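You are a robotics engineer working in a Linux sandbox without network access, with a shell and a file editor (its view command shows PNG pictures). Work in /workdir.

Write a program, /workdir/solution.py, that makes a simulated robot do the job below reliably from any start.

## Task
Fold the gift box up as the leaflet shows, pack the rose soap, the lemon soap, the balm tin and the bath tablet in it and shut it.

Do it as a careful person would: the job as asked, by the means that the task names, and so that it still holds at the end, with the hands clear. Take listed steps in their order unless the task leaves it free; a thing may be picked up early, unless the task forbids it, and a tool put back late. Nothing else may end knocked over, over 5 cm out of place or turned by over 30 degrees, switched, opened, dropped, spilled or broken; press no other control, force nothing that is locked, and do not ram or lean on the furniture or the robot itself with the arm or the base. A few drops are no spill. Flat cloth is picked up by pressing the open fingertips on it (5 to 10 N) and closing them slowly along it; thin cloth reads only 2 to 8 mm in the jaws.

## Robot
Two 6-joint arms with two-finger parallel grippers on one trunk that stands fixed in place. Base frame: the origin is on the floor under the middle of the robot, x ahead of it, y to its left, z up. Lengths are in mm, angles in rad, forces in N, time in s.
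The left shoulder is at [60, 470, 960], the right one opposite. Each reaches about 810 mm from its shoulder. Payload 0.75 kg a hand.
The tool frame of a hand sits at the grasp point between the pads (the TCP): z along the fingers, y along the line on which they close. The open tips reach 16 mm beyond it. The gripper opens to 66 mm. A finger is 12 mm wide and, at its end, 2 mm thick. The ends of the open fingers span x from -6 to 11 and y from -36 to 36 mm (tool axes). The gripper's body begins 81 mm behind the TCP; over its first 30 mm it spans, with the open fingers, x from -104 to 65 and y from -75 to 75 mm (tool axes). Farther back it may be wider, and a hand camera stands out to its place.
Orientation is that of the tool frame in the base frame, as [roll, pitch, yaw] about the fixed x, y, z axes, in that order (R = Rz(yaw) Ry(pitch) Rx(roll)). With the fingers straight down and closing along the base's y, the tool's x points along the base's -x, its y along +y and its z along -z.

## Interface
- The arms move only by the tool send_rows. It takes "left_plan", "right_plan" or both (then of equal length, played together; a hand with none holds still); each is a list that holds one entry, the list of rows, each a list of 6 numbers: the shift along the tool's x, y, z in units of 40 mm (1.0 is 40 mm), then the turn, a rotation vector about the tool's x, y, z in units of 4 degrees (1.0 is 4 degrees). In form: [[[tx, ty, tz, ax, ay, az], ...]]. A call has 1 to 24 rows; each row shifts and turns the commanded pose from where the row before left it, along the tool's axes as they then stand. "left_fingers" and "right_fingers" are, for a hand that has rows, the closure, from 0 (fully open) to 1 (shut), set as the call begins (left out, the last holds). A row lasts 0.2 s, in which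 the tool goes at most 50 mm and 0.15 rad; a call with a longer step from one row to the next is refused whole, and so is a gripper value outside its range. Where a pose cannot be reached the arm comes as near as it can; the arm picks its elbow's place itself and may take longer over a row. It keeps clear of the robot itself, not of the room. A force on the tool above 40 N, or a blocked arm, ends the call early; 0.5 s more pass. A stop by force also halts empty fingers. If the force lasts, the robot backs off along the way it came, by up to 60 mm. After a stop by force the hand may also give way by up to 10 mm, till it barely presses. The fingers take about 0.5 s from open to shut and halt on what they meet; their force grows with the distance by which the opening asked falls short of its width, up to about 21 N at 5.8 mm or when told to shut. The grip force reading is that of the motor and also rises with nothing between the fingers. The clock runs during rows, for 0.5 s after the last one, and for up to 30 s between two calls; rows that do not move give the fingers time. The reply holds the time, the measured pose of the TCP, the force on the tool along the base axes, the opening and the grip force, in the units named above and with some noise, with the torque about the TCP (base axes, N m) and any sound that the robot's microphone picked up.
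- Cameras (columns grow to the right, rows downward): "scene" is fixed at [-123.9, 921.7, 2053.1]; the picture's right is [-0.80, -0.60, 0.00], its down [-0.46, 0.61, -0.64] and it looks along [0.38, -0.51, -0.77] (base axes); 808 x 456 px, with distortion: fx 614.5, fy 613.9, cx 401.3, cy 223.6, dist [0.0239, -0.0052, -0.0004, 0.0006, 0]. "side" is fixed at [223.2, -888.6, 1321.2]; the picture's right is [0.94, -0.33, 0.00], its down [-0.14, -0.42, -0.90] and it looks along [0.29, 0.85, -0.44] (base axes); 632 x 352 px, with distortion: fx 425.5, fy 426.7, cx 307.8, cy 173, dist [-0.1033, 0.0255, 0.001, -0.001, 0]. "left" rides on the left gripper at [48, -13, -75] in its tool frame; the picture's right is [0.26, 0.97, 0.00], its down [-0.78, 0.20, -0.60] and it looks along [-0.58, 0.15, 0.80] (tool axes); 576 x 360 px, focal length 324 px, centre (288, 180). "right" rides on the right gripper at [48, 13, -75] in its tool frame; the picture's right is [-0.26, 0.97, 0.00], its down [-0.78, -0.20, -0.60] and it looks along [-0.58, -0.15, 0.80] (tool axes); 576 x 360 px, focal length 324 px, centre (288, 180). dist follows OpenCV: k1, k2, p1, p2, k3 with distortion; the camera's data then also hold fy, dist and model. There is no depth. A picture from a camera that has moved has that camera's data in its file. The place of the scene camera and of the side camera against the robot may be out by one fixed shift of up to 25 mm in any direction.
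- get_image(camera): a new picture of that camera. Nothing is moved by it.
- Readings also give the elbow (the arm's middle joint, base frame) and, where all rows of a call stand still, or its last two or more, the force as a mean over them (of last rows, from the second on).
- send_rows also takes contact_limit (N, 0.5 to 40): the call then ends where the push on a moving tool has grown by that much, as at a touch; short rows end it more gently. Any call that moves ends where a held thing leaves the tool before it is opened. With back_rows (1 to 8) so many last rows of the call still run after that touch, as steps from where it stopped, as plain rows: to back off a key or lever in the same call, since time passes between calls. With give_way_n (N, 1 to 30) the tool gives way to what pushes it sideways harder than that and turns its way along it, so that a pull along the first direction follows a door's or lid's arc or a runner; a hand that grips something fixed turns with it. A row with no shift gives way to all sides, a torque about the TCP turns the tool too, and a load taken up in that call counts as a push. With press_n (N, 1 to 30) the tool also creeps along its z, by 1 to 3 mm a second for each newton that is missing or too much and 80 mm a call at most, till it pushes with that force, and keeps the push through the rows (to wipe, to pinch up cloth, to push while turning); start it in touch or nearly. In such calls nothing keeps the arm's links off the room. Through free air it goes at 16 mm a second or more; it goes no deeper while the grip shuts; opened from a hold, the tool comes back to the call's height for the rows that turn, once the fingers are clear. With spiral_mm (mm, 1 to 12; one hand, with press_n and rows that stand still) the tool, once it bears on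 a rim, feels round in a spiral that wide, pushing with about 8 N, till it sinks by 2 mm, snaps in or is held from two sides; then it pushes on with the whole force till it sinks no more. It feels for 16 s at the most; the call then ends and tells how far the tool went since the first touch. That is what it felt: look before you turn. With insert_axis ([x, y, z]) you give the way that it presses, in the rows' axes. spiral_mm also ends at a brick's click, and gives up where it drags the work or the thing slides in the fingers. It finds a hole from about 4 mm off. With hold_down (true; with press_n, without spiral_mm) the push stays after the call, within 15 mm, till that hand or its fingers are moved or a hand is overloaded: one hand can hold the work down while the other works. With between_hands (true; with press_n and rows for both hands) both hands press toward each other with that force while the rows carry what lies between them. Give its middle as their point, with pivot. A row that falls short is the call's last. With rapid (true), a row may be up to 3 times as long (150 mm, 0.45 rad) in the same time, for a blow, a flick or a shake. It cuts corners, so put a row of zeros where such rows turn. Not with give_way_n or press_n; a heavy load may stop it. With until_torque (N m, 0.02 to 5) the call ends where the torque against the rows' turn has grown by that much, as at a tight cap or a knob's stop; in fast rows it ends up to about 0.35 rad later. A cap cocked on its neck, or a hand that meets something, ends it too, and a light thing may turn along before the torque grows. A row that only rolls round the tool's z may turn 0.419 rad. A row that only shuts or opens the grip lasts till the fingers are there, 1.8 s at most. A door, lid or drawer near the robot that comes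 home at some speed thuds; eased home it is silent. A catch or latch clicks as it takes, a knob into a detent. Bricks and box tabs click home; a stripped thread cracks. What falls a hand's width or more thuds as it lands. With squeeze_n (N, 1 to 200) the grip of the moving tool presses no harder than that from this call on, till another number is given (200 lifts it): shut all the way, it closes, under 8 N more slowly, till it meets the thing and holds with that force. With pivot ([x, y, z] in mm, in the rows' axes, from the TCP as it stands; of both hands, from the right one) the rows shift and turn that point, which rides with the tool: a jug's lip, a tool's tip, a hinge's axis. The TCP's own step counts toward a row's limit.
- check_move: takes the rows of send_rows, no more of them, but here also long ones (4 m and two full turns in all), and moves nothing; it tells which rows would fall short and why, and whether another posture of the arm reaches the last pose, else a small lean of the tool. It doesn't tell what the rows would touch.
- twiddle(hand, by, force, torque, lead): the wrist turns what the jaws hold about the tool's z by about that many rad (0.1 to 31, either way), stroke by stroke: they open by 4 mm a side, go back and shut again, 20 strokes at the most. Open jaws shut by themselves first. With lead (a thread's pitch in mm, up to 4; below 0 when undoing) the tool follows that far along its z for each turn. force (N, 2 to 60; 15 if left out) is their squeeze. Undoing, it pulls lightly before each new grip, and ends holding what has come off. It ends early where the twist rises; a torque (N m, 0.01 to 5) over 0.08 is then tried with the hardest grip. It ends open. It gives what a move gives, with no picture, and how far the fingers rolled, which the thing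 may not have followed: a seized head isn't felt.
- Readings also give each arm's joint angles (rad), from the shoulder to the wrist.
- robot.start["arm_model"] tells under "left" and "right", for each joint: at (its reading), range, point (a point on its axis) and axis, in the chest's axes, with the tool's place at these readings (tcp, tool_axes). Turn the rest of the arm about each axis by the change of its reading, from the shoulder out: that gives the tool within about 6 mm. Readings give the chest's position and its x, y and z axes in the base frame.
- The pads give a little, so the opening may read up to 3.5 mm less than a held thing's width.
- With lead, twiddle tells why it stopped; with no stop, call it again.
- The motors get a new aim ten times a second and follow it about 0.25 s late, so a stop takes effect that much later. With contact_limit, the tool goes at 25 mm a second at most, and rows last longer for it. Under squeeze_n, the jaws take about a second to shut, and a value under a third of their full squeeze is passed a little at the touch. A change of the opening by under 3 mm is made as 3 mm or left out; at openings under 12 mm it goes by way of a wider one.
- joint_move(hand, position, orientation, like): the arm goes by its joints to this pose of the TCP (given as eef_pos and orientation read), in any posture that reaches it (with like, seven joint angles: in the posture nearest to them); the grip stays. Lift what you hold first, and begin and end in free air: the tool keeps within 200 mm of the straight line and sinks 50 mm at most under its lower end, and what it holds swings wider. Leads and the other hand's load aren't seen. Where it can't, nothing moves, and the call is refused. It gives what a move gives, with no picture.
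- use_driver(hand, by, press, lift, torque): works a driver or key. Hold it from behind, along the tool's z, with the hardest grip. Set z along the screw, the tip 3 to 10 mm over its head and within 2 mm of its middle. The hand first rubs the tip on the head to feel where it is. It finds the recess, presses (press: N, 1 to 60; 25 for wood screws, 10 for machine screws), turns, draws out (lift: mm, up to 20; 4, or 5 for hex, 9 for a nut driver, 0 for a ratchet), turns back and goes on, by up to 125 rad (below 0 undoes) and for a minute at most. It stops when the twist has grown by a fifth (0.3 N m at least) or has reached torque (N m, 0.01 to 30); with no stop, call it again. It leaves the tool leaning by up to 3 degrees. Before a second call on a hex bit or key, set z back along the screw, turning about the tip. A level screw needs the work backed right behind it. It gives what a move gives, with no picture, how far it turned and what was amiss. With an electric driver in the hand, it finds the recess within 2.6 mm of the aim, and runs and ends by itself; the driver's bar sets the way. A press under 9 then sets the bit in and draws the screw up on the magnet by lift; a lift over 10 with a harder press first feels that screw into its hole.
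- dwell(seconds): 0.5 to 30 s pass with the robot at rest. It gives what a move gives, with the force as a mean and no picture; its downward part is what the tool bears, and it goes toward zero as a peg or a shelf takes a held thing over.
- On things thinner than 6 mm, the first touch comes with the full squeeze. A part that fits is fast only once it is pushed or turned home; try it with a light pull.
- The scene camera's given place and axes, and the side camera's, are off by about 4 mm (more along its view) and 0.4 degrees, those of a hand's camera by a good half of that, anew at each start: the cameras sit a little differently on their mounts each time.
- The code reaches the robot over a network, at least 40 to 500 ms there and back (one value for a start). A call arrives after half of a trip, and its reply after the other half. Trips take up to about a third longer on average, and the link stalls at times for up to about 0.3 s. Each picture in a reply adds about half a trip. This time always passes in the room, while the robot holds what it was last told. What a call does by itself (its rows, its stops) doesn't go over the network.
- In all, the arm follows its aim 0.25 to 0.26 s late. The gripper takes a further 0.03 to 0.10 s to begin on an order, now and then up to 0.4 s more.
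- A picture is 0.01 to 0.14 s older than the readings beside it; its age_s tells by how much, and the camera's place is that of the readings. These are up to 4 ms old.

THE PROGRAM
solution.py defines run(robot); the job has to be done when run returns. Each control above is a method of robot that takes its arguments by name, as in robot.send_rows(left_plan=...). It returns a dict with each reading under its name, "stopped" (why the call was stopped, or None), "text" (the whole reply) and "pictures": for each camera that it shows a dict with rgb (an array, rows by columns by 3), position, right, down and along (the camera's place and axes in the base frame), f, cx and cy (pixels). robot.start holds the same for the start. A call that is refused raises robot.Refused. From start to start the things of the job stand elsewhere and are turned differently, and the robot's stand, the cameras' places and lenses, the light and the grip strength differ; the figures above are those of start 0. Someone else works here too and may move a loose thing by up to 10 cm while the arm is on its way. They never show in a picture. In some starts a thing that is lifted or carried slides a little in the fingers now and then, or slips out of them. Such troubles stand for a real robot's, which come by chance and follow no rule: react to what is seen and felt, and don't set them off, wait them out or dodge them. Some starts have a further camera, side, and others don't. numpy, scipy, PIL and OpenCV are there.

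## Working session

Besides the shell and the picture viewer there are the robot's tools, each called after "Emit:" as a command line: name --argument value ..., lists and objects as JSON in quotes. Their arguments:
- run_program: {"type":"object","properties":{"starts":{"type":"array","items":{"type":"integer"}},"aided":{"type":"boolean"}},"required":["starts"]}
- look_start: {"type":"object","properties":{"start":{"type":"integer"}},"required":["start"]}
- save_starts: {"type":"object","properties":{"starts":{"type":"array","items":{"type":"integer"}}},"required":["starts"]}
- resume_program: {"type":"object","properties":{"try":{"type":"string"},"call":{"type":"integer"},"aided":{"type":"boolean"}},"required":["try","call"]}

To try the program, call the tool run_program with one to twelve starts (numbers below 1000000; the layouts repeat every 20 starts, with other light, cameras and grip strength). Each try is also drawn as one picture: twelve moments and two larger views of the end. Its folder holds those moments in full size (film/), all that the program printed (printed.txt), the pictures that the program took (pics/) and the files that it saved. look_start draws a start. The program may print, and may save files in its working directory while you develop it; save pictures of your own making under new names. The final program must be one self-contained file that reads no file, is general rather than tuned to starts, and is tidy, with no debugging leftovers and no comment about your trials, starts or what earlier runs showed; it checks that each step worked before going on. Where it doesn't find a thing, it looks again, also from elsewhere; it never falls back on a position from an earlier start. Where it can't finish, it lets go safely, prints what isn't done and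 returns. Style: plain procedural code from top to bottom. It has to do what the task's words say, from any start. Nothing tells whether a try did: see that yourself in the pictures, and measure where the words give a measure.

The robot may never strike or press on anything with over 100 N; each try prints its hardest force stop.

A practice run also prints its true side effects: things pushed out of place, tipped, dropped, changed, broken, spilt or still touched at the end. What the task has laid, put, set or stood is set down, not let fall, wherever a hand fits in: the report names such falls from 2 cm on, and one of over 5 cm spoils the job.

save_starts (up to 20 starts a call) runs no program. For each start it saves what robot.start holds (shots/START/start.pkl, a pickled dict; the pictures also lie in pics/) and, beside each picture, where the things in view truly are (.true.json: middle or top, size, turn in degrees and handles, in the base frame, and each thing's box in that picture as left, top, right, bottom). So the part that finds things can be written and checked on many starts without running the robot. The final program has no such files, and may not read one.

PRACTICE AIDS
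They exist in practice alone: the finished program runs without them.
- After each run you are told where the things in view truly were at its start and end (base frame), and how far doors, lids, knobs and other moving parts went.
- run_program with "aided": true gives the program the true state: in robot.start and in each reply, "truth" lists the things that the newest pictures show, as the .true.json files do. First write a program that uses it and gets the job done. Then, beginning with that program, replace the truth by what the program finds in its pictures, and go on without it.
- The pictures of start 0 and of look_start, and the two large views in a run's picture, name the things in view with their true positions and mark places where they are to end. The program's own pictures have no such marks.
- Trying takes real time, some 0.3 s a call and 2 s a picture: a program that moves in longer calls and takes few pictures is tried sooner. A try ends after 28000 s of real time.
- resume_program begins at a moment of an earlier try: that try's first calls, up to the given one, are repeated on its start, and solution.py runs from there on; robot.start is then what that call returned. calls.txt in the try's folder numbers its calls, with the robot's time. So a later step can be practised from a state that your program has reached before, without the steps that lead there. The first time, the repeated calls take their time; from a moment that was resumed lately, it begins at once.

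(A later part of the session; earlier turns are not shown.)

```bash
cd /workdir && cat src/3_survey.py src/4_things.py src/5_fold.py
```

```text
# ---------------------------------------------------------------- getting about and looking round

def travel(hand, stop, height, finger=0, width=None):
    """Goes up to a height over the counter, across, and down to a stop."""
    level = box_frame()[1][2] + height
    now = here(hand)
    stops = [(np.r_[p[:2], level], R, NONE) for p, R, _ in (now, stop) if p[2] < level - 5]
    stops = [s for s in stops if reachable(hand, s, 0)]
    move(hand, stops + [stop], finger, width, step=45)


def park(hand):
    travel(hand, (np.array([270, 430 * SIDE[hand], COUNTER_HEIGHT + 230]), aim(0, 0), NONE), 170, width=FULL_WIDTH)


def viewpoint(hand, target, R, distance):
    """A stop from which the hand's camera sees a point of the box's frame above the fingertips, drawn in till it is in reach."""
    arm = world.arms[hand]
    p, R, force = at(target - R @ (arm.camera_place + distance * np.array([-0.42, 0.13 * SIDE[hand], 0.9]) - TIP * Z), R)
    for _ in range(40):
        if reachable(hand, (p, R), 0.1):
            break
        inward = (arm.shoulder - p) * (1, 1, 0)
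        p = p + 8 * inward / np.linalg.norm(inward)
    return p, R, force


def view(hand, target, R, distance=230, height=110, **options):
    travel(hand, viewpoint(hand, target, R, distance), height, width=FULL_WIDTH)
    return look(hand, **options)


def heading_to(hand, target):
    """The direction from a shoulder to a point, in the box's frame."""
    x, y, _ = target - in_box(world.arms[hand].shoulder)
    return np.degrees(np.arctan2(y, x))


def find_blank():
    for attempt in range(3):
        shot = take_picture('scene')
        result = fit(shot, search(shot, world.state, 400, range(-45, 46, 3)), world.cov, 8)
        if trusted(result) and result.hits > 200:
            world.state, world.cov = result.state, result.cov
            return
        for hand in HANDS:
            travel(hand, (np.array([200, (520 + 100 * attempt) * SIDE[hand], COUNTER_HEIGHT + 260]), aim(30 * SIDE[hand], 0), NONE), 200)
    raise Failed('the flat box was not found')


def calibrate(hand):
    """Learns an arm's errors from several views of the flat blank."""
    shots, side = [], SIDE[hand]
    views = [((-20, -20), 0, 5, 0, 330), ((-40, 60), -25, 25, 90, 290), ((-40, -60), -25, 25, -80, 290), ((-30, 40), 10, 0, -40, 250),
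             ((-40, -120), -10, 35, -60, 300), ((-40, 0), 0, 15, 60, 300)]
    for (x, y), swing, tilt, roll, distance in views:
        target = np.array([x, y, 0])
        R = aim(heading_to(hand, target) + swing * side, tilt, roll * side)
        shot = view(hand, target, R, distance, 150, reach=(60, 30, 20)[min(len(shots), 2)])
        if shot:
            shots.append(shot)
        if len(shots) == 4:
            calibrate_mount(hand, shots)
            return shots
    raise Failed(f'the {hand} camera did not make out the flat box')


def begin(robot):
    world.robot, world.reply, world.clicks = robot, robot.start, 0
    world.arms = {hand: new_arm(robot.start, hand) for hand in HANDS}
    world.state, world.cov = np.zeros(len(SPREAD)), np.diag(SPREAD ** 2)
    world.state[PART['box']] = 450, 0, COUNTER_HEIGHT, 0
    for hand in HANDS:
        world.reply = robot.joint_move(hand=hand, position=robot.start[hand + '_eef_pos'], orientation=robot.start[hand + '_orientation'],
                                       like=robot.start[hand + '_joint angles'])


# ---------------------------------------------------------------- the toiletries and the counter

# Hue and its tolerance, least saturation, and the length and width of the coloured part.
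THINGS = {'rose soap': (345, 24, 0.08, 52, 36), 'lemon soap': (55, 14, 0.2, 52, 36),
          'balm tin': (220, 14, 0.22, 31, 31), 'bath tablet': (280, 24, 0.15, 42, 42)}
THING_HEIGHT = 18


def spot(shot, name, middle, reach):
    """Where a thing lies within reach of a point on the counter: its place and the heading of its length, or None."""
    hue, tolerance, saturation, length, width = THINGS[name]
    cell = 1 if reach < 200 else 2
    grid = counter_grid(middle, reach, cell)
    grey = shot.rgb[(shot.card < 0) & (np.ptp(shot.rgb, axis=2) < 0.18 * shot.light)]
    balance = np.median(grey / grey.mean(1, keepdims=True), 0) if len(grey) > 500 else 1
    hsv = cv2.cvtColor(cv2.GaussianBlur(shot.rgb, (0, 0), 0.8) / np.float32(255 * balance), cv2.COLOR_RGB2HSV)
    coloured = np.float32((np.abs((hsv[..., 0] - hue + 180) % 360 - 180) < tolerance) & (hsv[..., 1] > saturation) & (hsv[..., 2] > 0.2))
    mask = sample(coloured, project(shot, shot.camera, grid + THING_HEIGHT * Z)) > 0.5
    if name != 'balm tin':
        mask &= sample(coloured, project(shot, shot.camera, grid + Z)) > 0.5
    mask = cv2.morphologyEx(np.uint8(mask), cv2.MORPH_OPEN, np.ones((3, 3)))
    mask = cv2.morphologyEx(mask, cv2.MORPH_CLOSE, np.ones((1 + 12 // cell,) * 2))
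    best = (0.3 if shot.name in HANDS else 0.6, None)
    for contour in cv2.findContours(mask, cv2.RETR_EXTERNAL, cv2.CHAIN_APPROX_NONE)[0]:
        points = grid[contour[:, 0, 1], contour[:, 0, 0], :2].astype(np.float32)
        centre, (a, b), heading = cv2.minAreaRect(points)
        area = cv2.contourArea(cv2.convexHull(points)) / (length * width * (0.95 if length > width else 0.785))
        misfit = abs(max(a, b) / length - 1) + abs(min(a, b) / width - 1) + abs(area - 1) / 2
        if misfit < best[0]:
            best = (misfit, (np.array([*centre, middle[2]]), heading + 90 * (a < b) if length > width else None))
    world.misfit = best[0]
    return best[1]


def find_edge(shots):
    """The x of the counter's front edge, where its speckled stone begins."""
    grid = counter_grid(box_frame()[1] - (160, 0, 0), 330, 2)[125:200]
    votes = np.zeros(len(grid))
    for shot in shots:
        pixels = project(shot, camera_pose(shot, world.state), grid)
        light, card = sample(shot.light, pixels), sample(shot.card, pixels)
        speckle = cv2.blur(np.abs(np.diff(light, axis=1, prepend=0)), (9, 1)) / (light + 20)
        for i in range(7, len(grid) - 7):
            stone, floor = slice(i, i + 6), slice(i - 7, i - 1)
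            votes[i] += np.sum((card[stone].mean(0) < -0.6) & (card[floor].max(0) < 0.5) & (light[floor].min(0) > 0)
                               & (speckle[stone].min(0) > 1.5 * np.median(speckle[floor], 0))
                               & (light[i:i + 2].mean(0) > 1.12 * light[i - 3:i - 1].mean(0)))
    world.votes = votes
    if votes.max() < 20:
        raise Failed("the counter's edge was not found")
    return grid[np.argmax(votes), 0, 0] - 1


# ---------------------------------------------------------------- holding and shifting the box

def placed(panel, angles=None):
    """The rotation and shift that take a panel from the flat blank to its place in the box's frame, with some creases set anew."""
    state = world.state.copy()
    state[PART['box']] = 0
    for crease, degrees in (angles or {}).items():
        state[index(crease)] = degrees
    Rs, ts = panel_frames(state)
    return Rs[list(PANELS).index(panel)], ts[list(PANELS).index(panel)]


def low_corner(R):
    """From the middle of a fingertip's end to its lowest corner."""
    return R[:, 0] * np.interp(R[2, 0], (-0.05, 0.05), (11, -6))


def settle(hand):
    """Takes the place where the hand has got to as the place where it should be."""
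    world.arms[hand].q = inverse(world.arms[hand], *read_pose(world.reply, hand))[0]


def hold_down(hand, place, R, force=22, width=50):
    """Presses the fingertips on the card, unless they already press."""
    if np.linalg.norm(world.arms[hand].force) > 0:
        return
    place = place - low_corner(R)
    travel(hand, at(place + 20 * Z, R), 100, width=width)
    move(hand, [at(place + 2 * Z, R), at(place - Z, R), at(place, R, -force * Z)], step=6)
    unsettle(4, 2)


def let_go(hand):
    if np.linalg.norm(world.arms[hand].force) > 0:
        settle(hand)
        move(hand, [here(hand), here(hand, 8 * Z), here(hand, 70 * Z)], step=12)
        unsettle(5, 2)


def braced(hand, force, weight=22):
    """The stop at which the hand that holds the box down also meets a sideways force."""
    return here(hand, force=-0.6 * force * (1, 1, 0) - weight * Z)


def drag_blank(hand, goal):
    """Slides the flat blank to a place under the pressed fingertips."""
    for _ in range(4):
        shift = in_box(np.array([*goal, 0])) * (1, 1, 0)
        if np.linalg.norm(shift) < 12:
            return
        R, way = aim(heading_to(hand, NONE), 20), shift / np.linalg.norm(shift)
        hold_down(hand, np.array([0, -60, 3]), R, 14)
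        move(hand, [here(hand, force=5 * way - 14 * Z), here(hand, shift, 5 * way - 14 * Z), here(hand, shift, -14 * Z)], step=12)
        let_go(hand)
        world.state[PART['box']][:2] = goal
        unsettle(10, 4)
        observe(hand, (-20, 0, 0), aim(heading_to(hand, NONE), 10), 280)
    if np.linalg.norm(world.state[PART['box']][:2] - goal) > 25:
        raise Failed('the flat box would not slide')


def carry(hand, place, R, goal, slack=10):
    """Takes a standing wall between the fingers and slides the box square onto a place."""
    for _ in range(4):
        x, y, z, yaw = world.state[PART['box']]
        if np.hypot(x - goal[0], y - goal[1]) < slack and abs(yaw) < 3:
            return
        travel(hand, at(place + 40 * Z, R), 100, width=44)
        move(hand, [at(place, R)], step=15)
        grip(hand, 0)
        world.state[PART['box']] = *goal, z, 0
        move(hand, [at(place, R)], step=12, rest=1)
        grip(hand, 44, 2)
        move(hand, [at(place + 60 * Z, R)])
        unsettle(8, 5)
        observe(hand, place * (0.5, 0.5, 0), R)
    if np.linalg.norm(world.state[PART['box']][:2] - goal) > 2 * slack:
        raise Failed('the box would not be moved')


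def observe(hand, target, R, distance=220, guesses=({},)):
    """Looks at the box with a hand's camera; if it is not made out, with the scene camera and then from farther off."""
    target = np.array(target, float)
    if view(hand, target, R, distance, guesses=guesses):
        return
    look('scene', guesses)
    if not view(hand, target * 0.5, R, distance + 80, guesses=guesses):
        raise Failed('the box was lost from sight')


def each(crease, angles):
    return [{crease: degrees} for degrees in angles]


# ---------------------------------------------------------------- sides and ears

def lift_edge(hand, panel, rim, R, push, torque, angles, width=50):
    """Presses a finger's pad against a flat panel's edge and leads that edge up round the crease."""
    _, point, axis, _ = PANELS[panel]
    out = np.cross(Z, (*axis, 0))
    finger, length, rim = np.sign(R[:, 1] @ out), (np.array(rim) - point) @ out[:2], np.array([*rim, -low_corner(R)[2]])
    travel(hand, at(rim + 8 * out + 25 * Z, R), 80, finger, width)
    move(hand, [at(rim + 8 * out + 3 * Z, R), at(rim + 8 * out - Z, R, -8 * Z), at(rim + 8 * out, R, -3 * Z),
                at(rim - 2 * out, R, -3 * out - 3 * Z)], finger, step=4)
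    move(hand, [at(rim, R, -push * out - 3 * Z)], finger, step=4, rest=1, brace=braced(OTHER[hand], -push * out))
    start = rim + out * np.clip((felt_tip(hand, finger) - rim) @ out, -5, 5)

    def arc(degrees, effort=1, clear=0):
        cos, sin = unit(degrees)
        along, normal = cos * out + sin * Z, cos * Z - sin * out
        bend = torque * np.interp(degrees, (0, 17, 30, 45), (0, 1, 0.7, 0.5)) / length * 1000
        force = effort * (bend * normal - np.interp(degrees, (25, 45), (push, min(push, 9))) * along) - 3 * max(0, 1 - degrees / 10) * Z
        return start - length * out + (length + clear) * along, R, force

    reached = 0
    for degrees in angles:
        move(hand, [at(*arc(a)) for a in np.linspace(reached, degrees, 7)[1:]], finger, step=6, brace=braced(OTHER[hand], arc(degrees)[2]))
        reached = degrees
        if (felt_tip(hand, finger) - arc(degrees)[0]) @ out < -14:
            settle(hand)
            move(hand, [here(hand), here(hand, 30 * Z + 10 * out)], step=10, brace=braced(OTHER[hand], NONE))
            break
    else:
        move(hand, [at(*arc(reached, 0.3)), at(*arc(reached - 12, 0, 6)), at(*arc(reached - 28, 0, 14))], finger, step=6,
             brace=braced(OTHER[hand], NONE))
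    unsettle()
    expect({panel: 0.55 * (reached - 10)}, 10)


def side_pose(s):
    """The right hand's pose for the near (-1) or the far (1) side: leaning back, its pads along the crease."""
    R = turn(X, 20) @ aim(90 + 90 * s, 6, 90 * s)
    return R @ turn(Z, 10 * s * np.sign(R[2, 0] * R[0, 1]))


def bend_side(name, s, end):
    """Pushes a side that has begun to rise right over, so that it springs back to about upright."""
    R, start, length, radius = side_pose(s), angle(name), 43, 30
    finger, drop = np.sign(R[0, 1] * s), min(length - radius, length * unit(start)[1] - 1)

    def arc(degrees, effort=1):
        cos, sin = unit(degrees)
        along, normal = np.array([s * cos, 0, sin]), np.array([-s * sin, 0, cos])
        p = length * along - np.interp(degrees, (45, 80), (drop, length - radius)) * Z if degrees < 90 else radius * along
        torque = np.interp(degrees, (30, 130, end), (0.06, 0.13, 0.7))
        return at((76.5 * s, -62, 1.5 - low_corner(R)[2]) + p - 1.5 * normal, R, effort * normal * torque * 1000 / radius)

    outward = box_frame()[0] @ (s * X)
    travel('right', (arc(start)[0] + 10 * outward + 20 * Z, arc(start)[1], NONE), 80, finger, 50)
    move('right', [(arc(start)[0] + 10 * outward, arc(start)[1], NONE)] + [arc(a) for a in np.r_[np.arange(start, 140, 10), 140:end:4, end]],
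         finger, step=6, rest=1)
    move('right', [arc(150, 0.3), arc(130, 0.5), arc(110, 0.2), arc(90, 0), arc(70, 0), at((101 * s, -62, 75), R)], finger, step=10)
    unsettle()
    expect({name: 85}, 10)


def fold_side(name, s):
    R = side_pose(s)
    hold_down('left', np.array([-15 * s, 23, 3]), aim(-90, 42))
    for attempt in range(6):
        observe('right', (85 * s, -25, 15), R, guesses=each(name, (0, 22, 50, 85)))
        if angle(name) > 81 - attempt:
            let_go('left')
            return
        if angle(name) < 13:
            lift_edge('right', name, (119.5 * s, -20), R, 14 + attempt, 0.2, (12, 24, 36, 50))
        else:
            bend_side(name, s, 163)
    raise Failed(f'the {name} side would not stand')


def ear_pose(end):
    return turn(X, -22 * end) @ aim(0, 0, 90 * end)


def bend_ear(hand, s, end, narrowest):
    """Swings an ear in round its upright crease and pinches it back toward its side."""
    R = ear_pose(end)
    inner = np.sign(-s * R[0, 1])

    def stop(inward, outward, up=0, lean=0):
        return at((s * (76.5 - inward), end * (78.3 + outward), 10 + up), turn(s * Y, lean) @ R)

    travel(hand, stop(-44, 38, 50, 10), 90, -inner, 54)
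    move(hand, [stop(*p, 0, 10) for p in ((-44, 28), (-22, 32), (0, 38), (20, 34), (34, 18), (38, 0))], -inner, step=10)
    move(hand, [stop(34, 18, 0, 10), stop(20, 40, 15, 10), stop(15, 50, 45, 5), stop(-40, 52, 45)], -inner, step=15)
    move(hand, [stop(*p) for p in ((12, 42), (28, 28), (37, 10), (36, -4), (34, -12))], inner, step=8)
    for p, width, rest in (((-3, -16), 42, 0), ((-2, -28), 28, 0), ((-2, -32), narrowest, 1), ((-2, -28), 28, 0), ((-6, -16), 46, 0)):
        move(hand, [stop(*p)], -inner, width, step=5, rest=rest)
    move(hand, [stop(-10, -10), stop(-10, 16), stop(-10, 30, 55)], -inner, step=10)
    unsettle()


def fold_ears(hand, end):
    """Folds in both back ears (end -1) or both front ears (end 1)."""
    if hand == 'right':
        hold_down('left', np.array([0, 23, 3]), aim(-90, 42))
    else:
        hold_down('right', np.array([0, -36, 3]), aim(90, 40), width=0)
    for side, s in (('near', -1), ('far', 1)):
        name = side + (' front ear' if end > 0 else ' back ear')
        for attempt in range(4):
            observe(hand, (50 * s, 80 * end, 25), ear_pose(end), guesses=each(name, (0, 30, 60, 85)))
            if angle(name) > 76 - 3 * attempt:
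                break
            bend_ear(hand, s, end, 12)
            expect({name: 85}, 10)
        else:
            raise Failed(f'the {name} would not stay in')
```

```bash
cd /workdir && cat dev/ops3.py; cat dev/lib3.py | sed -n 1,118p
```

```text
class Cr:
    """crease frame: u inward, v along, z up from the counter"""
    def __init__(s,x,y,az,roll,L,name): s.x,s.y,s.az,s.roll,s.L,s.name=x,y,az,roll,L,name;s.fa=-1 if roll<0 else 1
    def P(s,u,z,v=0):
        a=np.radians(s.az);return B(s.x+u*np.cos(a)-v*np.sin(a),s.y+u*np.sin(a)+v*np.cos(a),z)
    def R(s,t): return BR(s.az,t,s.roll)
    def ang(s): return G['ang'].get(s.name,0)
def opened(h): G[h]['open']=G['r'][h+'_opening'];return G[h]['open']
def drag(h,dx,dy,at=(0,0),R=None,P=14):
    R=BR(0,0,-90) if R is None else R;d=np.array([dx,dy,0.]);u=d/np.linalg.norm(d)*0.3*P+dn(P)
    go(h,B(*at,70),R,w=66,say=False)
    move({h:([(B(*at,8),R),(B(*at,3),R,dn(P)),(B(*at,3),R,u),(B(*at,3)+d,R,u),(B(*at,3)+d,R),(B(*at,70)+d,R)],0)},step=10);look(h);sync()
NEAR=Cr(-76.5,0,0,-90,43,'rs');FAR=Cr(76.5,0,180,90,43,'ls')
def anchor(h,x,y,az,tilt=42,P=16,roll=0,w=0):
    R=BR(az,tilt,roll)
    go(h,B(x,y,90),R,w=w,say=False)
    move({h:([(B(x,y,10),R),(B(x,y,3),R,dn(P))],0)},step=15)

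FRONT=Cr(0,81.5,-90,-90,90,'fw');INNER=Cr(0,128,-90,-90,43.5,'iw')
def other(h): return 'left' if h=='right' else 'right'
def held(h):
    p,R=G[h]['want'];return p+R@[0,0,16],R
def leanR(c,tilt,lean,yaw=10):
    R=G['box'][1]@E('x',lean)@aim(c.az,tilt,c.roll);u=c.P(1,0)-c.P(0,0)
    return R@E('z',-yaw*np.sign(R[2,0])*np.sign(R[:,1]@u)) if lean else R
def catch(h,c,v=0,tilt=6,lean=0,N=12,M=0.2,steps=(12,24,36,50),w=50,P=3,PA=22,R=None):
    fb=-c.fa;u=c.P(1,0)-c.P(0,0);R=leanR(c,tilt,lean) if R is None else R;th=0;o=other(h);pa,Ra=held(o)
    go(h,c.P(-c.L-8,60,v),R,finger=fb,w=w,say=False)
    move({h:([(c.P(-c.L-8,6,v),R),(c.P(-c.L-8,0,v),R,dn(12))],fb)},step=12,say=False)
    z0=loc(tip(h,fb))[2]
    move({h:([(c.P(-c.L-8,z0,v),R,dn(P)),(c.P(-c.L+2,z0,v),R,u*P+dn(P))],fb)},step=3,say=False)
    move({h:([(c.P(-c.L,z0,v),R,u*N+dn(P))],fb),o:([(pa,Ra,dn(PA)-u*N*0.6)],0)},step=4,still=1)
    du=(tip(h,fb)-c.P(-c.L,0))@u;print('z0 %.1f du %.1f'%(z0,du))
    def pt(t,on=1,out=0):
        a=np.radians(t);e=np.array([-np.cos(a),np.sin(a)]);n=np.array([np.sin(a),np.cos(a)])
        p=(c.L+out)*e+[du,z0]
        f=on*(n*M*np.interp(t,(0,17,30,45),(0,1,0.7,0.5))/c.L*1e3-e*np.interp(t,(25,45),(N,9)))
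        return c.P(p[0],p[1],v),R,u*f[0]+[0,0,f[1]-P*max(0,1-t/10)]
    for t in steps: move({h:([pt(a) for a in np.linspace(th,t,7)[1:]],fb),o:([(pa,Ra,dn(PA)-0.6*u*(pt(t)[2]@u))],0)},step=6);th=t
    move({h:([pt(th,0.3,0),pt(th-12,0,6),pt(th-28,0,14)],fb),o:([(pa,Ra,dn(PA))],0)},step=6)
    return du,z0,R
def sweep(h,c,v,du,z0,R,rb=30,steps=(90,130,145,155,163),Mend=0.7):
    fb=-c.fa;u=c.P(1,0)-c.P(0,0);th=c.ang();g0=min(c.L-rb,c.L*np.sin(np.radians(th))-1)
    def pt(t,on=1):
        a=np.radians(t);e=np.array([-np.cos(a),np.sin(a)]);n=np.array([np.sin(a),np.cos(a)])
        p=(c.L*e-[0,np.interp(t,(45,80),(g0,c.L-rb))] if t<90 else rb*e)+[du,1.5+z0]-1.5*n
        f=on*n*np.interp(t,(30,130,163),(0.06,0.13,Mend))/(c.L if t<90 else rb)*1e3
        return c.P(p[0],p[1],v),R,u*f[0]+[0,0,f[1]]
    go(h,pt(th)[0]-u*10,R,finger=fb,step=12,say=False)
    go(h,pt(th)[0]+u*2,R,finger=fb,step=6)
    for t in steps: move({h:([pt(a) for a in np.linspace(th,t,6)[1:]],fb)},step=6,say=t>140);th=t
    move({h:([pt(a,k) for a,k in ((150,.3),(130,.5),(110,.2),(90,0),(70,0))]+[(c.P(-25,75,v),R)],fb)},step=10,say=False);look(h);sync();angles()
def side(h,c,v,v2,lean,**k):
    sweep(h,c,v2,*catch(h,c,v,lean=lean),**k)
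def unanchor(h,to=None):
    p,R=held(h)
    move({h:([(p,R),(p+[0,0,12],R),(p+[0,0,80],R)]+([(to,R)] if to is not None else []),0)},step=20,say=False);sync()
def ear(h,sx,sy,lean=22,z=12,wend=10):
    R0=G['box'][1]@E('x',-sy*lean)@aim(0,0,90*sy);fi=1 if R0[:,1]@BV(-sx,0,0)>0 else -1
    def Q(a,b,dz=0,t=0): return B(sx*(76.5-a),sy*(78.3+b),z+dz),Rot.from_rotvec(BV(0,sx,0)*np.radians(t)).as_matrix()@R0
    go(h,*Q(-44,38,50,10),finger=-fi,w=54,say=False)
    move({h:([Q(-44,28,0,10),Q(-22,32,0,10),Q(0,38,0,10),Q(20,34,0,10),Q(34,18,0,10),Q(38,0,0,10)],-fi)},step=10)
    move({h:([Q(34,18,0,10),Q(20,40,15,10),Q(15,50,45,5),Q(-40,52,45)],-fi)},step=15)
    move({h:([Q(12,42),Q(28,28),Q(37,10),Q(36,-4),Q(34,-12)],fi)},step=8)
    move({h:([Q(-3,-16)],-fi)},w={h:42},step=6)
    move({h:([Q(-2,-28)],-fi)},w={h:28},step=4)
    move({h:([Q(-2,-32)],-fi)},w={h:wend},step=4,still=1)
    move({h:([Q(-2,-28)],-fi)},w={h:28},step=4,say=False)
    move({h:([Q(-6,-16)],-fi)},w={h:46},step=4,say=False)
    move({h:([Q(-10,-10),Q(-10,16),Q(-10,30,55)],-fi)},step=10,say=False);look(h);sync();angles()
def FQ(y,z,t,f=(0,0)): return B(0,y,z-4),FRONT.R(t),BV(0,*f)
def front1(h):
    go(h,*FQ(180,40,30),finger=1,w=24,say=False)
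    go(h,*FQ(176,4,30),finger=1,step=12)
    move({h:([FQ(165,6,30),FQ(157,18,30,(-2,3)),FQ(150,34,30,(-2,3))],1)},step=5)
    move({h:([FQ(81.5+75*np.cos(a),1.5+75*np.sin(a),30,(-2.5*np.sin(a),2.5*np.cos(a))) for a in np.radians([40,55,70,85,100])],1)},step=7)
    move({h:([FQ(56,71,30,(-4,-3)),FQ(48,60,30,(-3,-5))],1)},step=5)
    move({h:([FQ(60,72,30),FQ(85,78,30),FQ(130,78,30)],1)},step=12)
def chain(fw,phi,r=30,off=1.5):
    e=lambda a:np.array([np.cos(np.radians(a)),np.sin(np.radians(a))])
    return np.array([81.5,1.5])+43.1*e(fw)+6.6*e(fw+min(0.85*phi,90))+r*e(fw+phi)+off*e(fw+phi-90),e(fw+phi+90)
def front2(h,r=30):
    fw,ph=G['ang']['fw'],G['ang']['wt']+G['ang']['iw']
    def Q(fw,phi,t,F,off=1.5):
        p,n=chain(fw,phi,r,off);return FQ(*p,t,n*F*[phi<=90,1])
    p,R,_=Q(fw,ph,30,0,16)
    go(h,p+[0,0,30],R,finger=-1,w=50,say=False);go(h,p,R,finger=-1)
    move({h:([Q(fw,ph,30,0),Q(60,ph+8,30,2),Q(75,ph+16,30,3),Q(87,ph+28,30,3)],-1)},step=8)
    move({h:([Q(89,75,28,5),Q(90,92,20,6)],-1)},step=5,w={h:43})
    look('side');checkpoint('fb')
    for phi,t in ((110,8),(125,0),(145,0),(165,0),(180,0)):
        p=chain(90,phi,r)[0]
        move({h:([Q(90,phi,t,5)],-1)},w={h:(83-p[0])/np.cos(np.radians(t))},step=4,ang=0.07)
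    look('side');checkpoint('fc')
    move({h:([FQ(78,14,0)],0)},w={h:2},step=4,still=2)
    move({h:([FQ(78,14,0)],0)},w={h:30},step=4,still=1)
    go(h,*FQ(78,80,0));look(h);sync();angles()
def thing(n): return [x for x in G['r']['truth'] if x['name']==n][0]
def carry(h,to,yaw=0,lean=0):
    R=BR(-90,0,-90);R=G['box'][1]@E('x',-lean)@aim(-90,0,-90)
    go(h,B(0,78.3,90),R,w=40,say=False);go(h,B(0,78.3,22),R,step=15)
    go(h,B(0,78.3,22),R,w=0,still=2)
    Q=E('z',yaw)@G['box'][1].T;p=np.array([*to,838.])+Q@BV(0,78.3,22)
    go(h,p,Q@R,step=12);go(h,p,w=40,still=1,say=False);go(h,p+[0,0,70],say=False);look('scene');sync();print(G['box'][0])
def pack(h,name,sx,sy,lean=12):
    x=thing(name);c=np.array(x['centre'],float);c[2]=838;yaw=(x['yaw']+90+90)%180-90 if 'soap' in name else 0
    R=E('z',yaw)@E('x',-lean)@aim(0,0,90);R2=G['box'][1]@E('x',-lean)@aim(0,0,90);d=np.array([0,-np.sin(np.radians(lean))*8,0])
    go(h,c+[0,0,70],R,w=66,say=False);go(h,c+d+[0,0,2],R,step=15)
    r=go(h,c+d+[0,0,2],R,still=4,squeeze_n=10,**{h+'_fingers':1});w=opened(h)
    move({h:([(c+[0,0,70],R),(B(sx*30,sy*30,70),R2),(B(sx*30,sy*30,15)+d,R2),(B(sx*30,sy*30,4)+d,R2)],0)},step=20)
    go(h,B(sx*30,sy*30,4)+d,R2,w=w+12,still=2,squeeze_n=200,say=False);go(h,B(sx*30,sy*30,80),R2,say=False);look('scene')
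    print(name,loc(np.array(thing(name)['centre'])),thing(name)['yaw'])
NWING=Cr(-72,-200,0,-90,34.5,'rlw');FWING=Cr(72,-200,180,90,34.5,'llw');FLAP=Cr(0,-278,90,90,34,'lf')
def lidpt(b,l,r,off=1.5):
    e=lambda a:np.array([-np.cos(np.radians(a)),np.sin(np.radians(a))])
    return np.array([-81.5,1.5])+43.2*e(b)+r*e(b+l)+off*e(b+l-90),e(b+l+90)
LID=Cr(0,-124.7,90,90,187.3,'l')
def LF(b,l):
    """lid frame: origin, matrix with columns x, t (along the lid), n (inward)"""
    a=np.radians(b+l);return B(0,*lidpt(b,l,0,0)[0]),np.array([BV(1,0,0),BV(0,-np.cos(a),np.sin(a)),BV(0,np.sin(a),np.cos(a))]).T
def backwall(h):
    c=LID;fb=-c.fa;u=BV(0,1,0);R=c.R(12);L=c.L
    go(h,c.P(-L-8,60),R,finger=fb,w=30,say=False)
    move({h:([(c.P(-L-8,6),R),(c.P(-L-8,0),R,dn(12))],fb)},step=12,say=False);z0=loc(tip(h,fb))[2]
    move({h:([(c.P(-L-8,z0),R,dn(3)),(c.P(-L+2,z0),R,u*3+dn(3)),(c.P(-L,z0),R,u*7+dn(3))],fb)},step=3,still=1)
    def pt(t,N=6,out=0):
        o,M=LF(0,t);return o+M@[0,L+out,0]+[0,0,z0-1.5],R,M@[0,-N,1]
    move({h:([pt(t) for t in (3,6,12,20,30,40,50,55)],fb)},step=10)
    move({h:([pt(50,0),pt(35,0,10),pt(20,0,25)],fb)},step=15,say=False)
    def Q(b,l,F,r=162,n=0):
        o,M=LF(b,l);return o+M@[0,r,n],c.R(np.clip(90-b-l,-5,40)),M@[0,F,0]
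    move({h:([Q(0,4,0,205),Q(0,4,0,160)]+[Q(0,t,0,160) for t in (20,35,55)],fb)},w={h:60},step=15)
    move({h:([Q(0,55,0)],0)},w={h:0},still=3)
    for seq in ([(0,55,4),(15,55,7)],[(30,50,6),(45,45,6)],[(60,40,6)],[(45,30,0),(28,25,0)]):
        move({h:([Q(*a) for a in seq],0)},step=8);look('side');angles()
    move({h:([Q(28,25,0)],0)},w={h:66},still=2);move({h:([Q(28,25,0,215)],0)},say=False)
def wing(h,s,b,l,end=110):
    o,M=LF(b,l);tilt=90-b-l
    def R(a): return BR(90,tilt,90-s*a)
    def R2(a): return BR(90,tilt,90-s*(a-180))
    fa=1 if R2(180)[:,1]@M[:,2]>0 else -1
    def P(u,n,r=108): return o+M@[s*(72+u),r,n]
    def arc(a,rr=22): return P(rr*np.cos(np.radians(a)),rr*np.sin(np.radians(a))),R(a)
    go(h,P(22,0,215),R(0),w=66,say=False);go(h,*arc(0),step=15);go(h,*arc(0),w=0,still=3)
    for a in (30,60,90,end): move({h:([arc(t) for t in np.linspace(a-30+(10 if a==end else 0),a,4)[1:]],0)},step=8)
    look('side')
    move({h:([arc(80),arc(55)],0)},step=8,say=False);go(h,*arc(55),w=24,still=1,say=False);go(h,P(13,18,200),say=False)
    look('side');angles();checkpoint('twist%d'%s)
    move({h:([(P(36,10,200),R2(135)),(P(36,10),R2(135)),(P(36,46),R2(135))],fa)},w={h:66},step=15)
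    for u,n,a,w,F in ((22,32,135,50,(-2,0)),(8,29,135,46,(-5,0)),(-4,26,140,38,(-5,0)),(-14,19,160,24,(-3,0)),(-22,6,180,0,(0,0))):
        go(h,P(u,n),R2(a),M@[s*F[0],0,F[1]],finger=fa,w=w,step=4,still=2 if w==0 else 0)
    look('side')
    go(h,P(-22,30),R2(170),finger=fa,w=40,step=8);go(h,P(-22,40,205),R2(170),finger=fa,w=50,say=False);look('side');angles()
def flap(h,b=22,l=12,end=110,b0=28,l0=18,roll=90):
    def Q(b,l,a,r=12):
        o,M=LF(b,l);d=M@[0,np.cos(np.radians(a)),np.sin(np.radians(a))]
        R=G['box'][1]@E('x',90-b-l-a)@E('y',-35)@aim(90,0,roll)
        return o+M@[-5,153.3,0]+12*d-(r-12)*R[:,2],R
    go(h,*Q(b0,l0,0,70),w=66,say=False);go(h,*Q(b0,l0,0),step=15);go(h,*Q(b0,l0,0),w=0,still=3)
    for a in (30,60,90,end): move({h:([Q(b,l,t) for t in np.linspace(a-30+(10 if a==end else 0),a,4)[1:]],0)},step=8)
    look('side');move({h:([Q(b,l,80),Q(b0,l0,55)],0)},step=8,say=False);go(h,*Q(b0,l0,55),w=40,still=2,say=False);go(h,*Q(b0,l0,55,70),say=False);look('side');angles()
def crush(h,s,b,l,PA=22,r=108):
    o,M=LF(b,l);tilt=90-b-l;an=other(h);pa,Ra=held(an)
    def R2(a): return BR(90,tilt,90-s*(a-180))
    fa=1 if R2(180)[:,1]@M[:,2]>0 else -1
    e=lambda a:np.array([np.cos(np.radians(a)),np.sin(np.radians(a))])
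    def Q(th,a,F,off=1.5,r=r):
        u,n=29*e(th)+off*e(th-90)-8*e(a);f=F*e(th+90)
        return o+M@[s*(72+u),r,n],R2(a),M@[s*f[0],0,0]
    def A(F): return ([(pa,Ra,dn(PA)+BV(s*F,0,0))],0)
    move({h:([Q(56,118,0,14,200),Q(56,118,0,14)],fa)},w={h:66},step=15)
    move({h:([Q(*a) for a in ((56,118,0),(70,118,3),(85,118,5),(100,118,6),(118,122,6))],fa),an:A(5)},step=5)
    def grip(c,n=4,**k):
        r_=G['r']=G['robot'].send_rows(**{h+'_plan':[[[0]*6]*n],h+'_fingers':c},**k);G['n']+=1;G[h]['open']=66*(1-c);print(r_[h+'_opening'],r_[h+'_wrist_force'],state())
    grip(1,5,squeeze_n=10)
    move({h:([(o+M@[s*(72-30),r,2],R2(150)),(o+M@[s*(72-25),r,2],R2(178))],0),an:A(0)},step=5,still=1)
    grip(1,3,squeeze_n=200)
    look('side');p,R=held(h)
    go(h,p,R,w=30,still=1);go(h,p+M@[0,205-r,0],R);look('side');angles()
def grip(h,w,n=4,**k):
    r=G['r']=G['robot'].send_rows(**{h+'_plan':[[[0]*6]*n],h+'_fingers':float(1-w/66)},**k);G['n']+=1;G[h]['open']=w;print(r[h+'_opening'],r[h+'_wrist_force'],state())
def RQ(b,l,r=75,off=1.5,F=0,t=50):
    p,n=lidpt(b,l,r,off);c=np.interp(b+l,(130,150),(1,0));a=np.radians(t);d=np.array([np.cos(a),np.sin(a)])
    return B(0,*(p-c*5.5*d+(1-c)*8.5*d)),BR(90,t,0),BV(0,*(n*F))
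def raise_lid(b0=26,l0=22):
    RL=BR(-90,45,0)
    go('left',B(0,90,90),RL,w=50,say=False);move({'left':([(B(0,79,52),RL),(B(0,79,42),RL,dn(14))],0)},step=8)
    go('right',B(0,-300,150),BR(90,50,0),w=50,say=False)
    move({'right':([(B(0,-260,85),None),RQ(b0,l0,85,14),RQ(b0,l0,85)],0)},step=15)
    move({'right':([RQ(40,28,82,F=1),RQ(55,34,78,F=1.5),RQ(70,40,F=2)],0)},step=8);look('side');angles()
    move({'right':([RQ(82,44,F=2),RQ(90,48,F=2.5)],0)},step=6);look('side');angles()
    move({'right':([RQ(91,57,F=3)],0)},step=6);look('side');angles()
def LQ(l,r,pad,off=1.5,F=(0,0),b=88):
    p,n=lidpt(b,l,r,off);e=180-b-l;t=np.array([-n[1],n[0]])
    return B(0,p[0],p[1]-4),BR(-90,pad-90-e,-90),BV(0,*(n*F[0]+t*F[1]))
def tuck():
    h='left'
    go('right',*RQ(90,58)[:2],dn(3.5),say=False)
    move({h:([(B(0,79,46),None),(B(0,110,65),None),(B(0,160,110),None)],0)},step=15);look('side');angles();sync()
    move({h:([(B(0,140,170),None),LQ(57,135,160,25)],-1)},w={h:66},step=20)
    move({h:([LQ(57,135,160),LQ(65,135,150,F=(1.5,0))],-1)},step=6);look('side');angles()
    R=BR(90,60,0)
    move({'right':([RQ(90,57,60,15),(B(0,-105,70),R),(B(0,-100,34),R),(B(0,-86,34),R)],0)},step=10);look('side');angles();checkpoint('handover')
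    move({h:([LQ(67,135,115,F=(1.5,0))],-1)},step=6);go(h,*LQ(67,135,115,F=(1.5,0)),finger=-1,w=47,still=1);look('side');angles()
    for r,F in ((122,5),(110,9),(102,12)):
        move({h:([LQ(67,r,115,F=(1.5,-F))],-1),'right':([(B(0,-86,34),R,BV(0,F*.9,F*.2))],0)},step=4);angles()
    look('side')
    for l in (76,83):
        move({h:([LQ(l,102,115,F=(2,-11))],-1),'right':([(B(0,-86,34),R,BV(0,10,0))],0)},step=4);look('side');angles()
    checkpoint('in')
    move({h:([LQ(83,115,115,F=(2,-4)),LQ(83,132,115,F=(3,0))],-1),'right':([(B(0,-86,34),R,BV(0,2,0))],0)},step=4);look('side');angles()
    move({h:([LQ(92,132,115,F=(10,0))],-1)},step=4,still=1);look('side');angles()
    move({h:([LQ(90,132,115,4),LQ(90,132,115,70)],-1),'right':([(B(0,-120,60),R)],0)},step=8,still=3);look('side');angles()
import numpy as np, cv2, pickle
from scipy.spatial.transform import Rotation as Rot
np.set_printoptions(precision=1,suppress=True,linewidth=200)
_f=open('out.txt','w');_p=print
def print(*a): _p(*a,file=_f,flush=True)
DOWN=np.diag([-1.,1,-1])
def E(axis,deg): return Rot.from_euler(axis,deg,degrees=True).as_matrix()
def aim(az,tilt,roll=0): return E('z',az)@E('y',-tilt)@DOWN@E('z',roll)
def pose(r,h): return np.array(r[h+'_eef_pos'],float),Rot.from_euler('xyz',r[h+'_orientation']).as_matrix()
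G={'n':0,'say':True};LOG=[]
OFF={'right':np.array([16.4,-3,4.2,-36.5,-7.7,7.2])/1e3,'left':np.array([-22.3,8.1,-4.5,49.6,27.7,-36.4])/1e3}
K=np.array([56,245,160,48,80,32.])
def grav(a,q):
    p,R,J,P=a.fk(q);A=J[3:].T
    pts=[(P[1]+P[2])/2,(P[2]+P[4])/2,P[4]+R[:,2]*110-R[:,0]*15];m=[0.9,0.8,0.85];first=[1,2,5]
    return np.array([sum(mm*9.81e-3*np.cross(c-P[j],[0,0,-1])@A[j] for c,mm,f in zip(pts,m,first) if f>=j) for j in range(6)])
def lag(h,q,d):
    g=grav(G['A'][h],q)
    if h=='right': lo=[-9,-17.2+1.2*g[1],-7,7.5,3.2,-7];hi=[2.1,-14+4.4*g[1],5.5,12.2,7.3,3.5]
    else: lo=[-5.4,-38+4.7*g[1],-11.6,-10.8,5.3,-3.7];hi=[3.9,-34+7.6*g[1],-1,-3.8,10.3,6.8]
    lo=np.array(lo);hi=np.array(hi)
    return ((lo+hi)/2-d*(hi-lo)/2)/1e3
def qmeas(h):
    r=G['r'];return G['A'][h].ik(*pose(r,h),np.array(r[h+'_joint angles'])[IDX])[0]
def true(h): return G['A'][h].fk(qmeas(h)+OFF[h])[:2]
def reset(h): G[h].update(cmd=pose(G['r'],h),want=true(h),q=qmeas(h)+OFF[h],d=np.zeros(6),F=np.zeros(3))
def init(robot,ck=None):
    G['robot']=robot;G['r']=robot.start
    st=robot.start if 'arm_model' in robot.start else pickle.loads(START)
    G['A']={h:Arm(st,h) for h in OFF}
    for h in OFF: G[h]=dict(open=66.);reset(h)
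    if CK: G.update(pickle.loads(CK))
def checkpoint(name):
    print('== checkpoint',name,'call',G['n']);pickle.dump({k:G[k] for k in ('left','right','box','ang','n')},open(f'ck_{name}.pkl','wb'))
def plan(h,pts,step,ang,finger,w):
    s=G[h];a=G['A'][h];p,R=s['want'];w0=s['open'];p=p+R@[0,finger*w0/2,16];q=s['q'];F=s['F'];d=s['d'].copy();cp,cR=s['cmd'];rows=[];states=[]
    for pt in pts:
        p2=np.array(pt[0],float);R2=R if len(pt)<2 or pt[1] is None else pt[1];F2=np.zeros(3) if len(pt)<3 else np.array(pt[2],float)
        rv=Rot.from_matrix(R.T@R2).as_rotvec()
        n=int(max(1,np.ceil(np.linalg.norm(p2-p)/step),np.ceil(np.linalg.norm(rv)/ang),np.ceil(np.linalg.norm(F2-F)/6)))
        for i in range(1,n+1):
            w0=w0+np.clip(w-w0,-22,22);off=np.array([0,finger*w0/2,16.])
            Ri=R@Rot.from_rotvec(rv*i/n).as_matrix();pi=p+(p2-p)*i/n-Ri@off;Fi=F+(F2-F)*i/n
            q2,e=a.ik(pi,Ri,q)
            if e>1 and i==n: G['miss']=G.get('miss',0)+1;G['miss']<4 and print('IK miss',h,loc(p2),round(e,1),q2*57.3)
            d=np.clip(d+(q2-q)/0.002,-1,1);q=q2
            tau=a.fk(q)[2].T@np.r_[Fi,np.cross(Ri@off,Fi)]/1e3
            np_,nR=a.fk(q-OFF[h]-lag(h,q,d)+tau/K)[:2]
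            tv=Rot.from_matrix(cR.T@nR).as_rotvec();m=int(max(np.linalg.norm(np_-cp)/48,np.linalg.norm(tv)/0.145))+1;dp=(np_-cp)/m
            for j in range(m):
                rows.append([float(v) for v in np.r_[cR.T@dp/40,tv/m/np.radians(4)]]);cp,cR=cp+dp,cR@Rot.from_rotvec(tv/m).as_matrix()
                states.append(dict(cmd=(cp,cR),want=(pi,Ri),q=q,d=d.copy(),F=Fi,open=w))
        p,R,F=p2,R2,F2
    return rows,states
def tip(h,finger=0):
    p,R=true(h);return p+R@[0,finger*G['r'][h+'_opening']/2,16]
def move(paths,w={},step=25,ang=0.1,still=0,say=None,**k):
    """paths: {hand:(pts,finger)}; w: openings"""
    P={}
    for h in w: k[h+'_fingers']=float(1-w[h]/66)
    for h,(pts,finger) in paths.items(): P[h]=plan(h,pts,step,ang,finger,w.get(h,G[h]['open']))
    n=max(len(v[0]) for v in P.values())+still
    for i in range(0,n,24):
        m=min(24,n-i);G['n']+=1
        r=G['r']=G['robot'].send_rows(**{h+'_plan':[(P[h][0]+[[0]*6]*n)[i:i+m]] for h in P},**k)
        bad=r['stopped'] or 'out of reach' in r['text']
        for h in P:
            G[h].update(P[h][1][min(i+m,len(P[h][1]))-1])
            if bad: reset(h)
            else: LOG.append(('j',h,G[h]['cmd'],{k:v for k,v in r.items() if k.startswith(h)}))
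        if r['stopped']:
            for h in set(OFF)-set(P): G[h]['cmd']=pose(r,h)
        extra=[l for l in r['text'].split('\n') if not l.startswith(('left','right','time','chest','truth','stop'))]
        if bad or extra: print('!!',r['stopped'],extra)
        if bad:
            if r['stopped'] and 'held thing' in r['stopped'] and not G.get('again'):
                G['again']=1
                for o in set(OFF)-set(P):
                    if np.any(G[o]['F']): move({o:([(G[o]['want'][0]+16*G[o]['want'][1][:,2],None,G[o]['F'])],0)},say=False)
                r=move({h:(pts[-1:],f) for h,(pts,f) in paths.items()},w=w,step=step,ang=ang,still=still,say=False);G['again']=0
            break
    st=state()
    if say or say is None and G['say']:
        s=''
        for h in P:
            t=tip(h,paths[h][1]);w=np.array(paths[h][0][-1][0],float)
            s+=f"{h[0]} {loc(w).round().astype(int)} e{(t-w).round().astype(int)} F{np.array(r[h+'_wrist_force']).round().astype(int)} o{r[h+'_opening']:.0f} "
        print(s,st)
    return r
def go(h,p,R=None,F=(0,0,0),finger=0,w=None,**k):
    return move({h:([(p,R,F)],finger)},w={} if w is None else {h:w},**k)
def look(c):
    G['n']+=1;q=G['robot'].get_image(camera=c)
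    LOG.append(('pic',c,q['pictures'][c],q.get('truth'),{k:v for k,v in G['r'].items() if k!='pictures'}))
    G['r']=dict(G['r'],truth=q.get('truth'));state()
    return q
def state():
    s='';G.setdefault('ang',{})
    for x in G['r'].get('truth') or []:
        if x['name']=='gift box': s=f"| {x['centre'][0]:.0f},{x['centre'][1]:.0f} y{(x['yaw'])%360-180:.0f} "+(f"t{x['tilt']} " if x['tilt'] else '')+s
        elif x['name'].startswith('gift box') and 'now' in x:
            n=''.join(w[0] for w in x['name'][9:].split())
            if abs(x['now']-G['ang'].get(n,0))>1.5: G['ang'][n]=x['now'];s+=f"{n}={x['now']:.0f} "
    G['pend']=s
    return s
def angles(): print('   ',' '.join(f'{k}={v:.0f}' for k,v in sorted(G['ang'].items())))
def sync():
    for x in G['r']['truth']:
        if x['name']=='gift box': G['box']=(np.array(x['centre'][:2]+[838.]),E('z',x['yaw']-180))
def B(x,y,z): return G['box'][0]+G['box'][1]@np.array([x,y,z],float)
def BV(x,y,z): return G['box'][1]@np.array([x,y,z],float)
def loc(p): return G['box'][1].T@(p-G['box'][0])
def BR(az,tilt,roll=0): return G['box'][1]@aim(az,tilt,roll)
def save(): pickle.dump(LOG,open('log.pkl','wb'))
def dn(P): return (0,0,-P)

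def resync(h):
    q=qmeas(h);G[h].update(cmd=G['A'][h].fk(q-lag(h,q,G[h]['d']))[:2],want=true(h),q=q+OFF[h])
```

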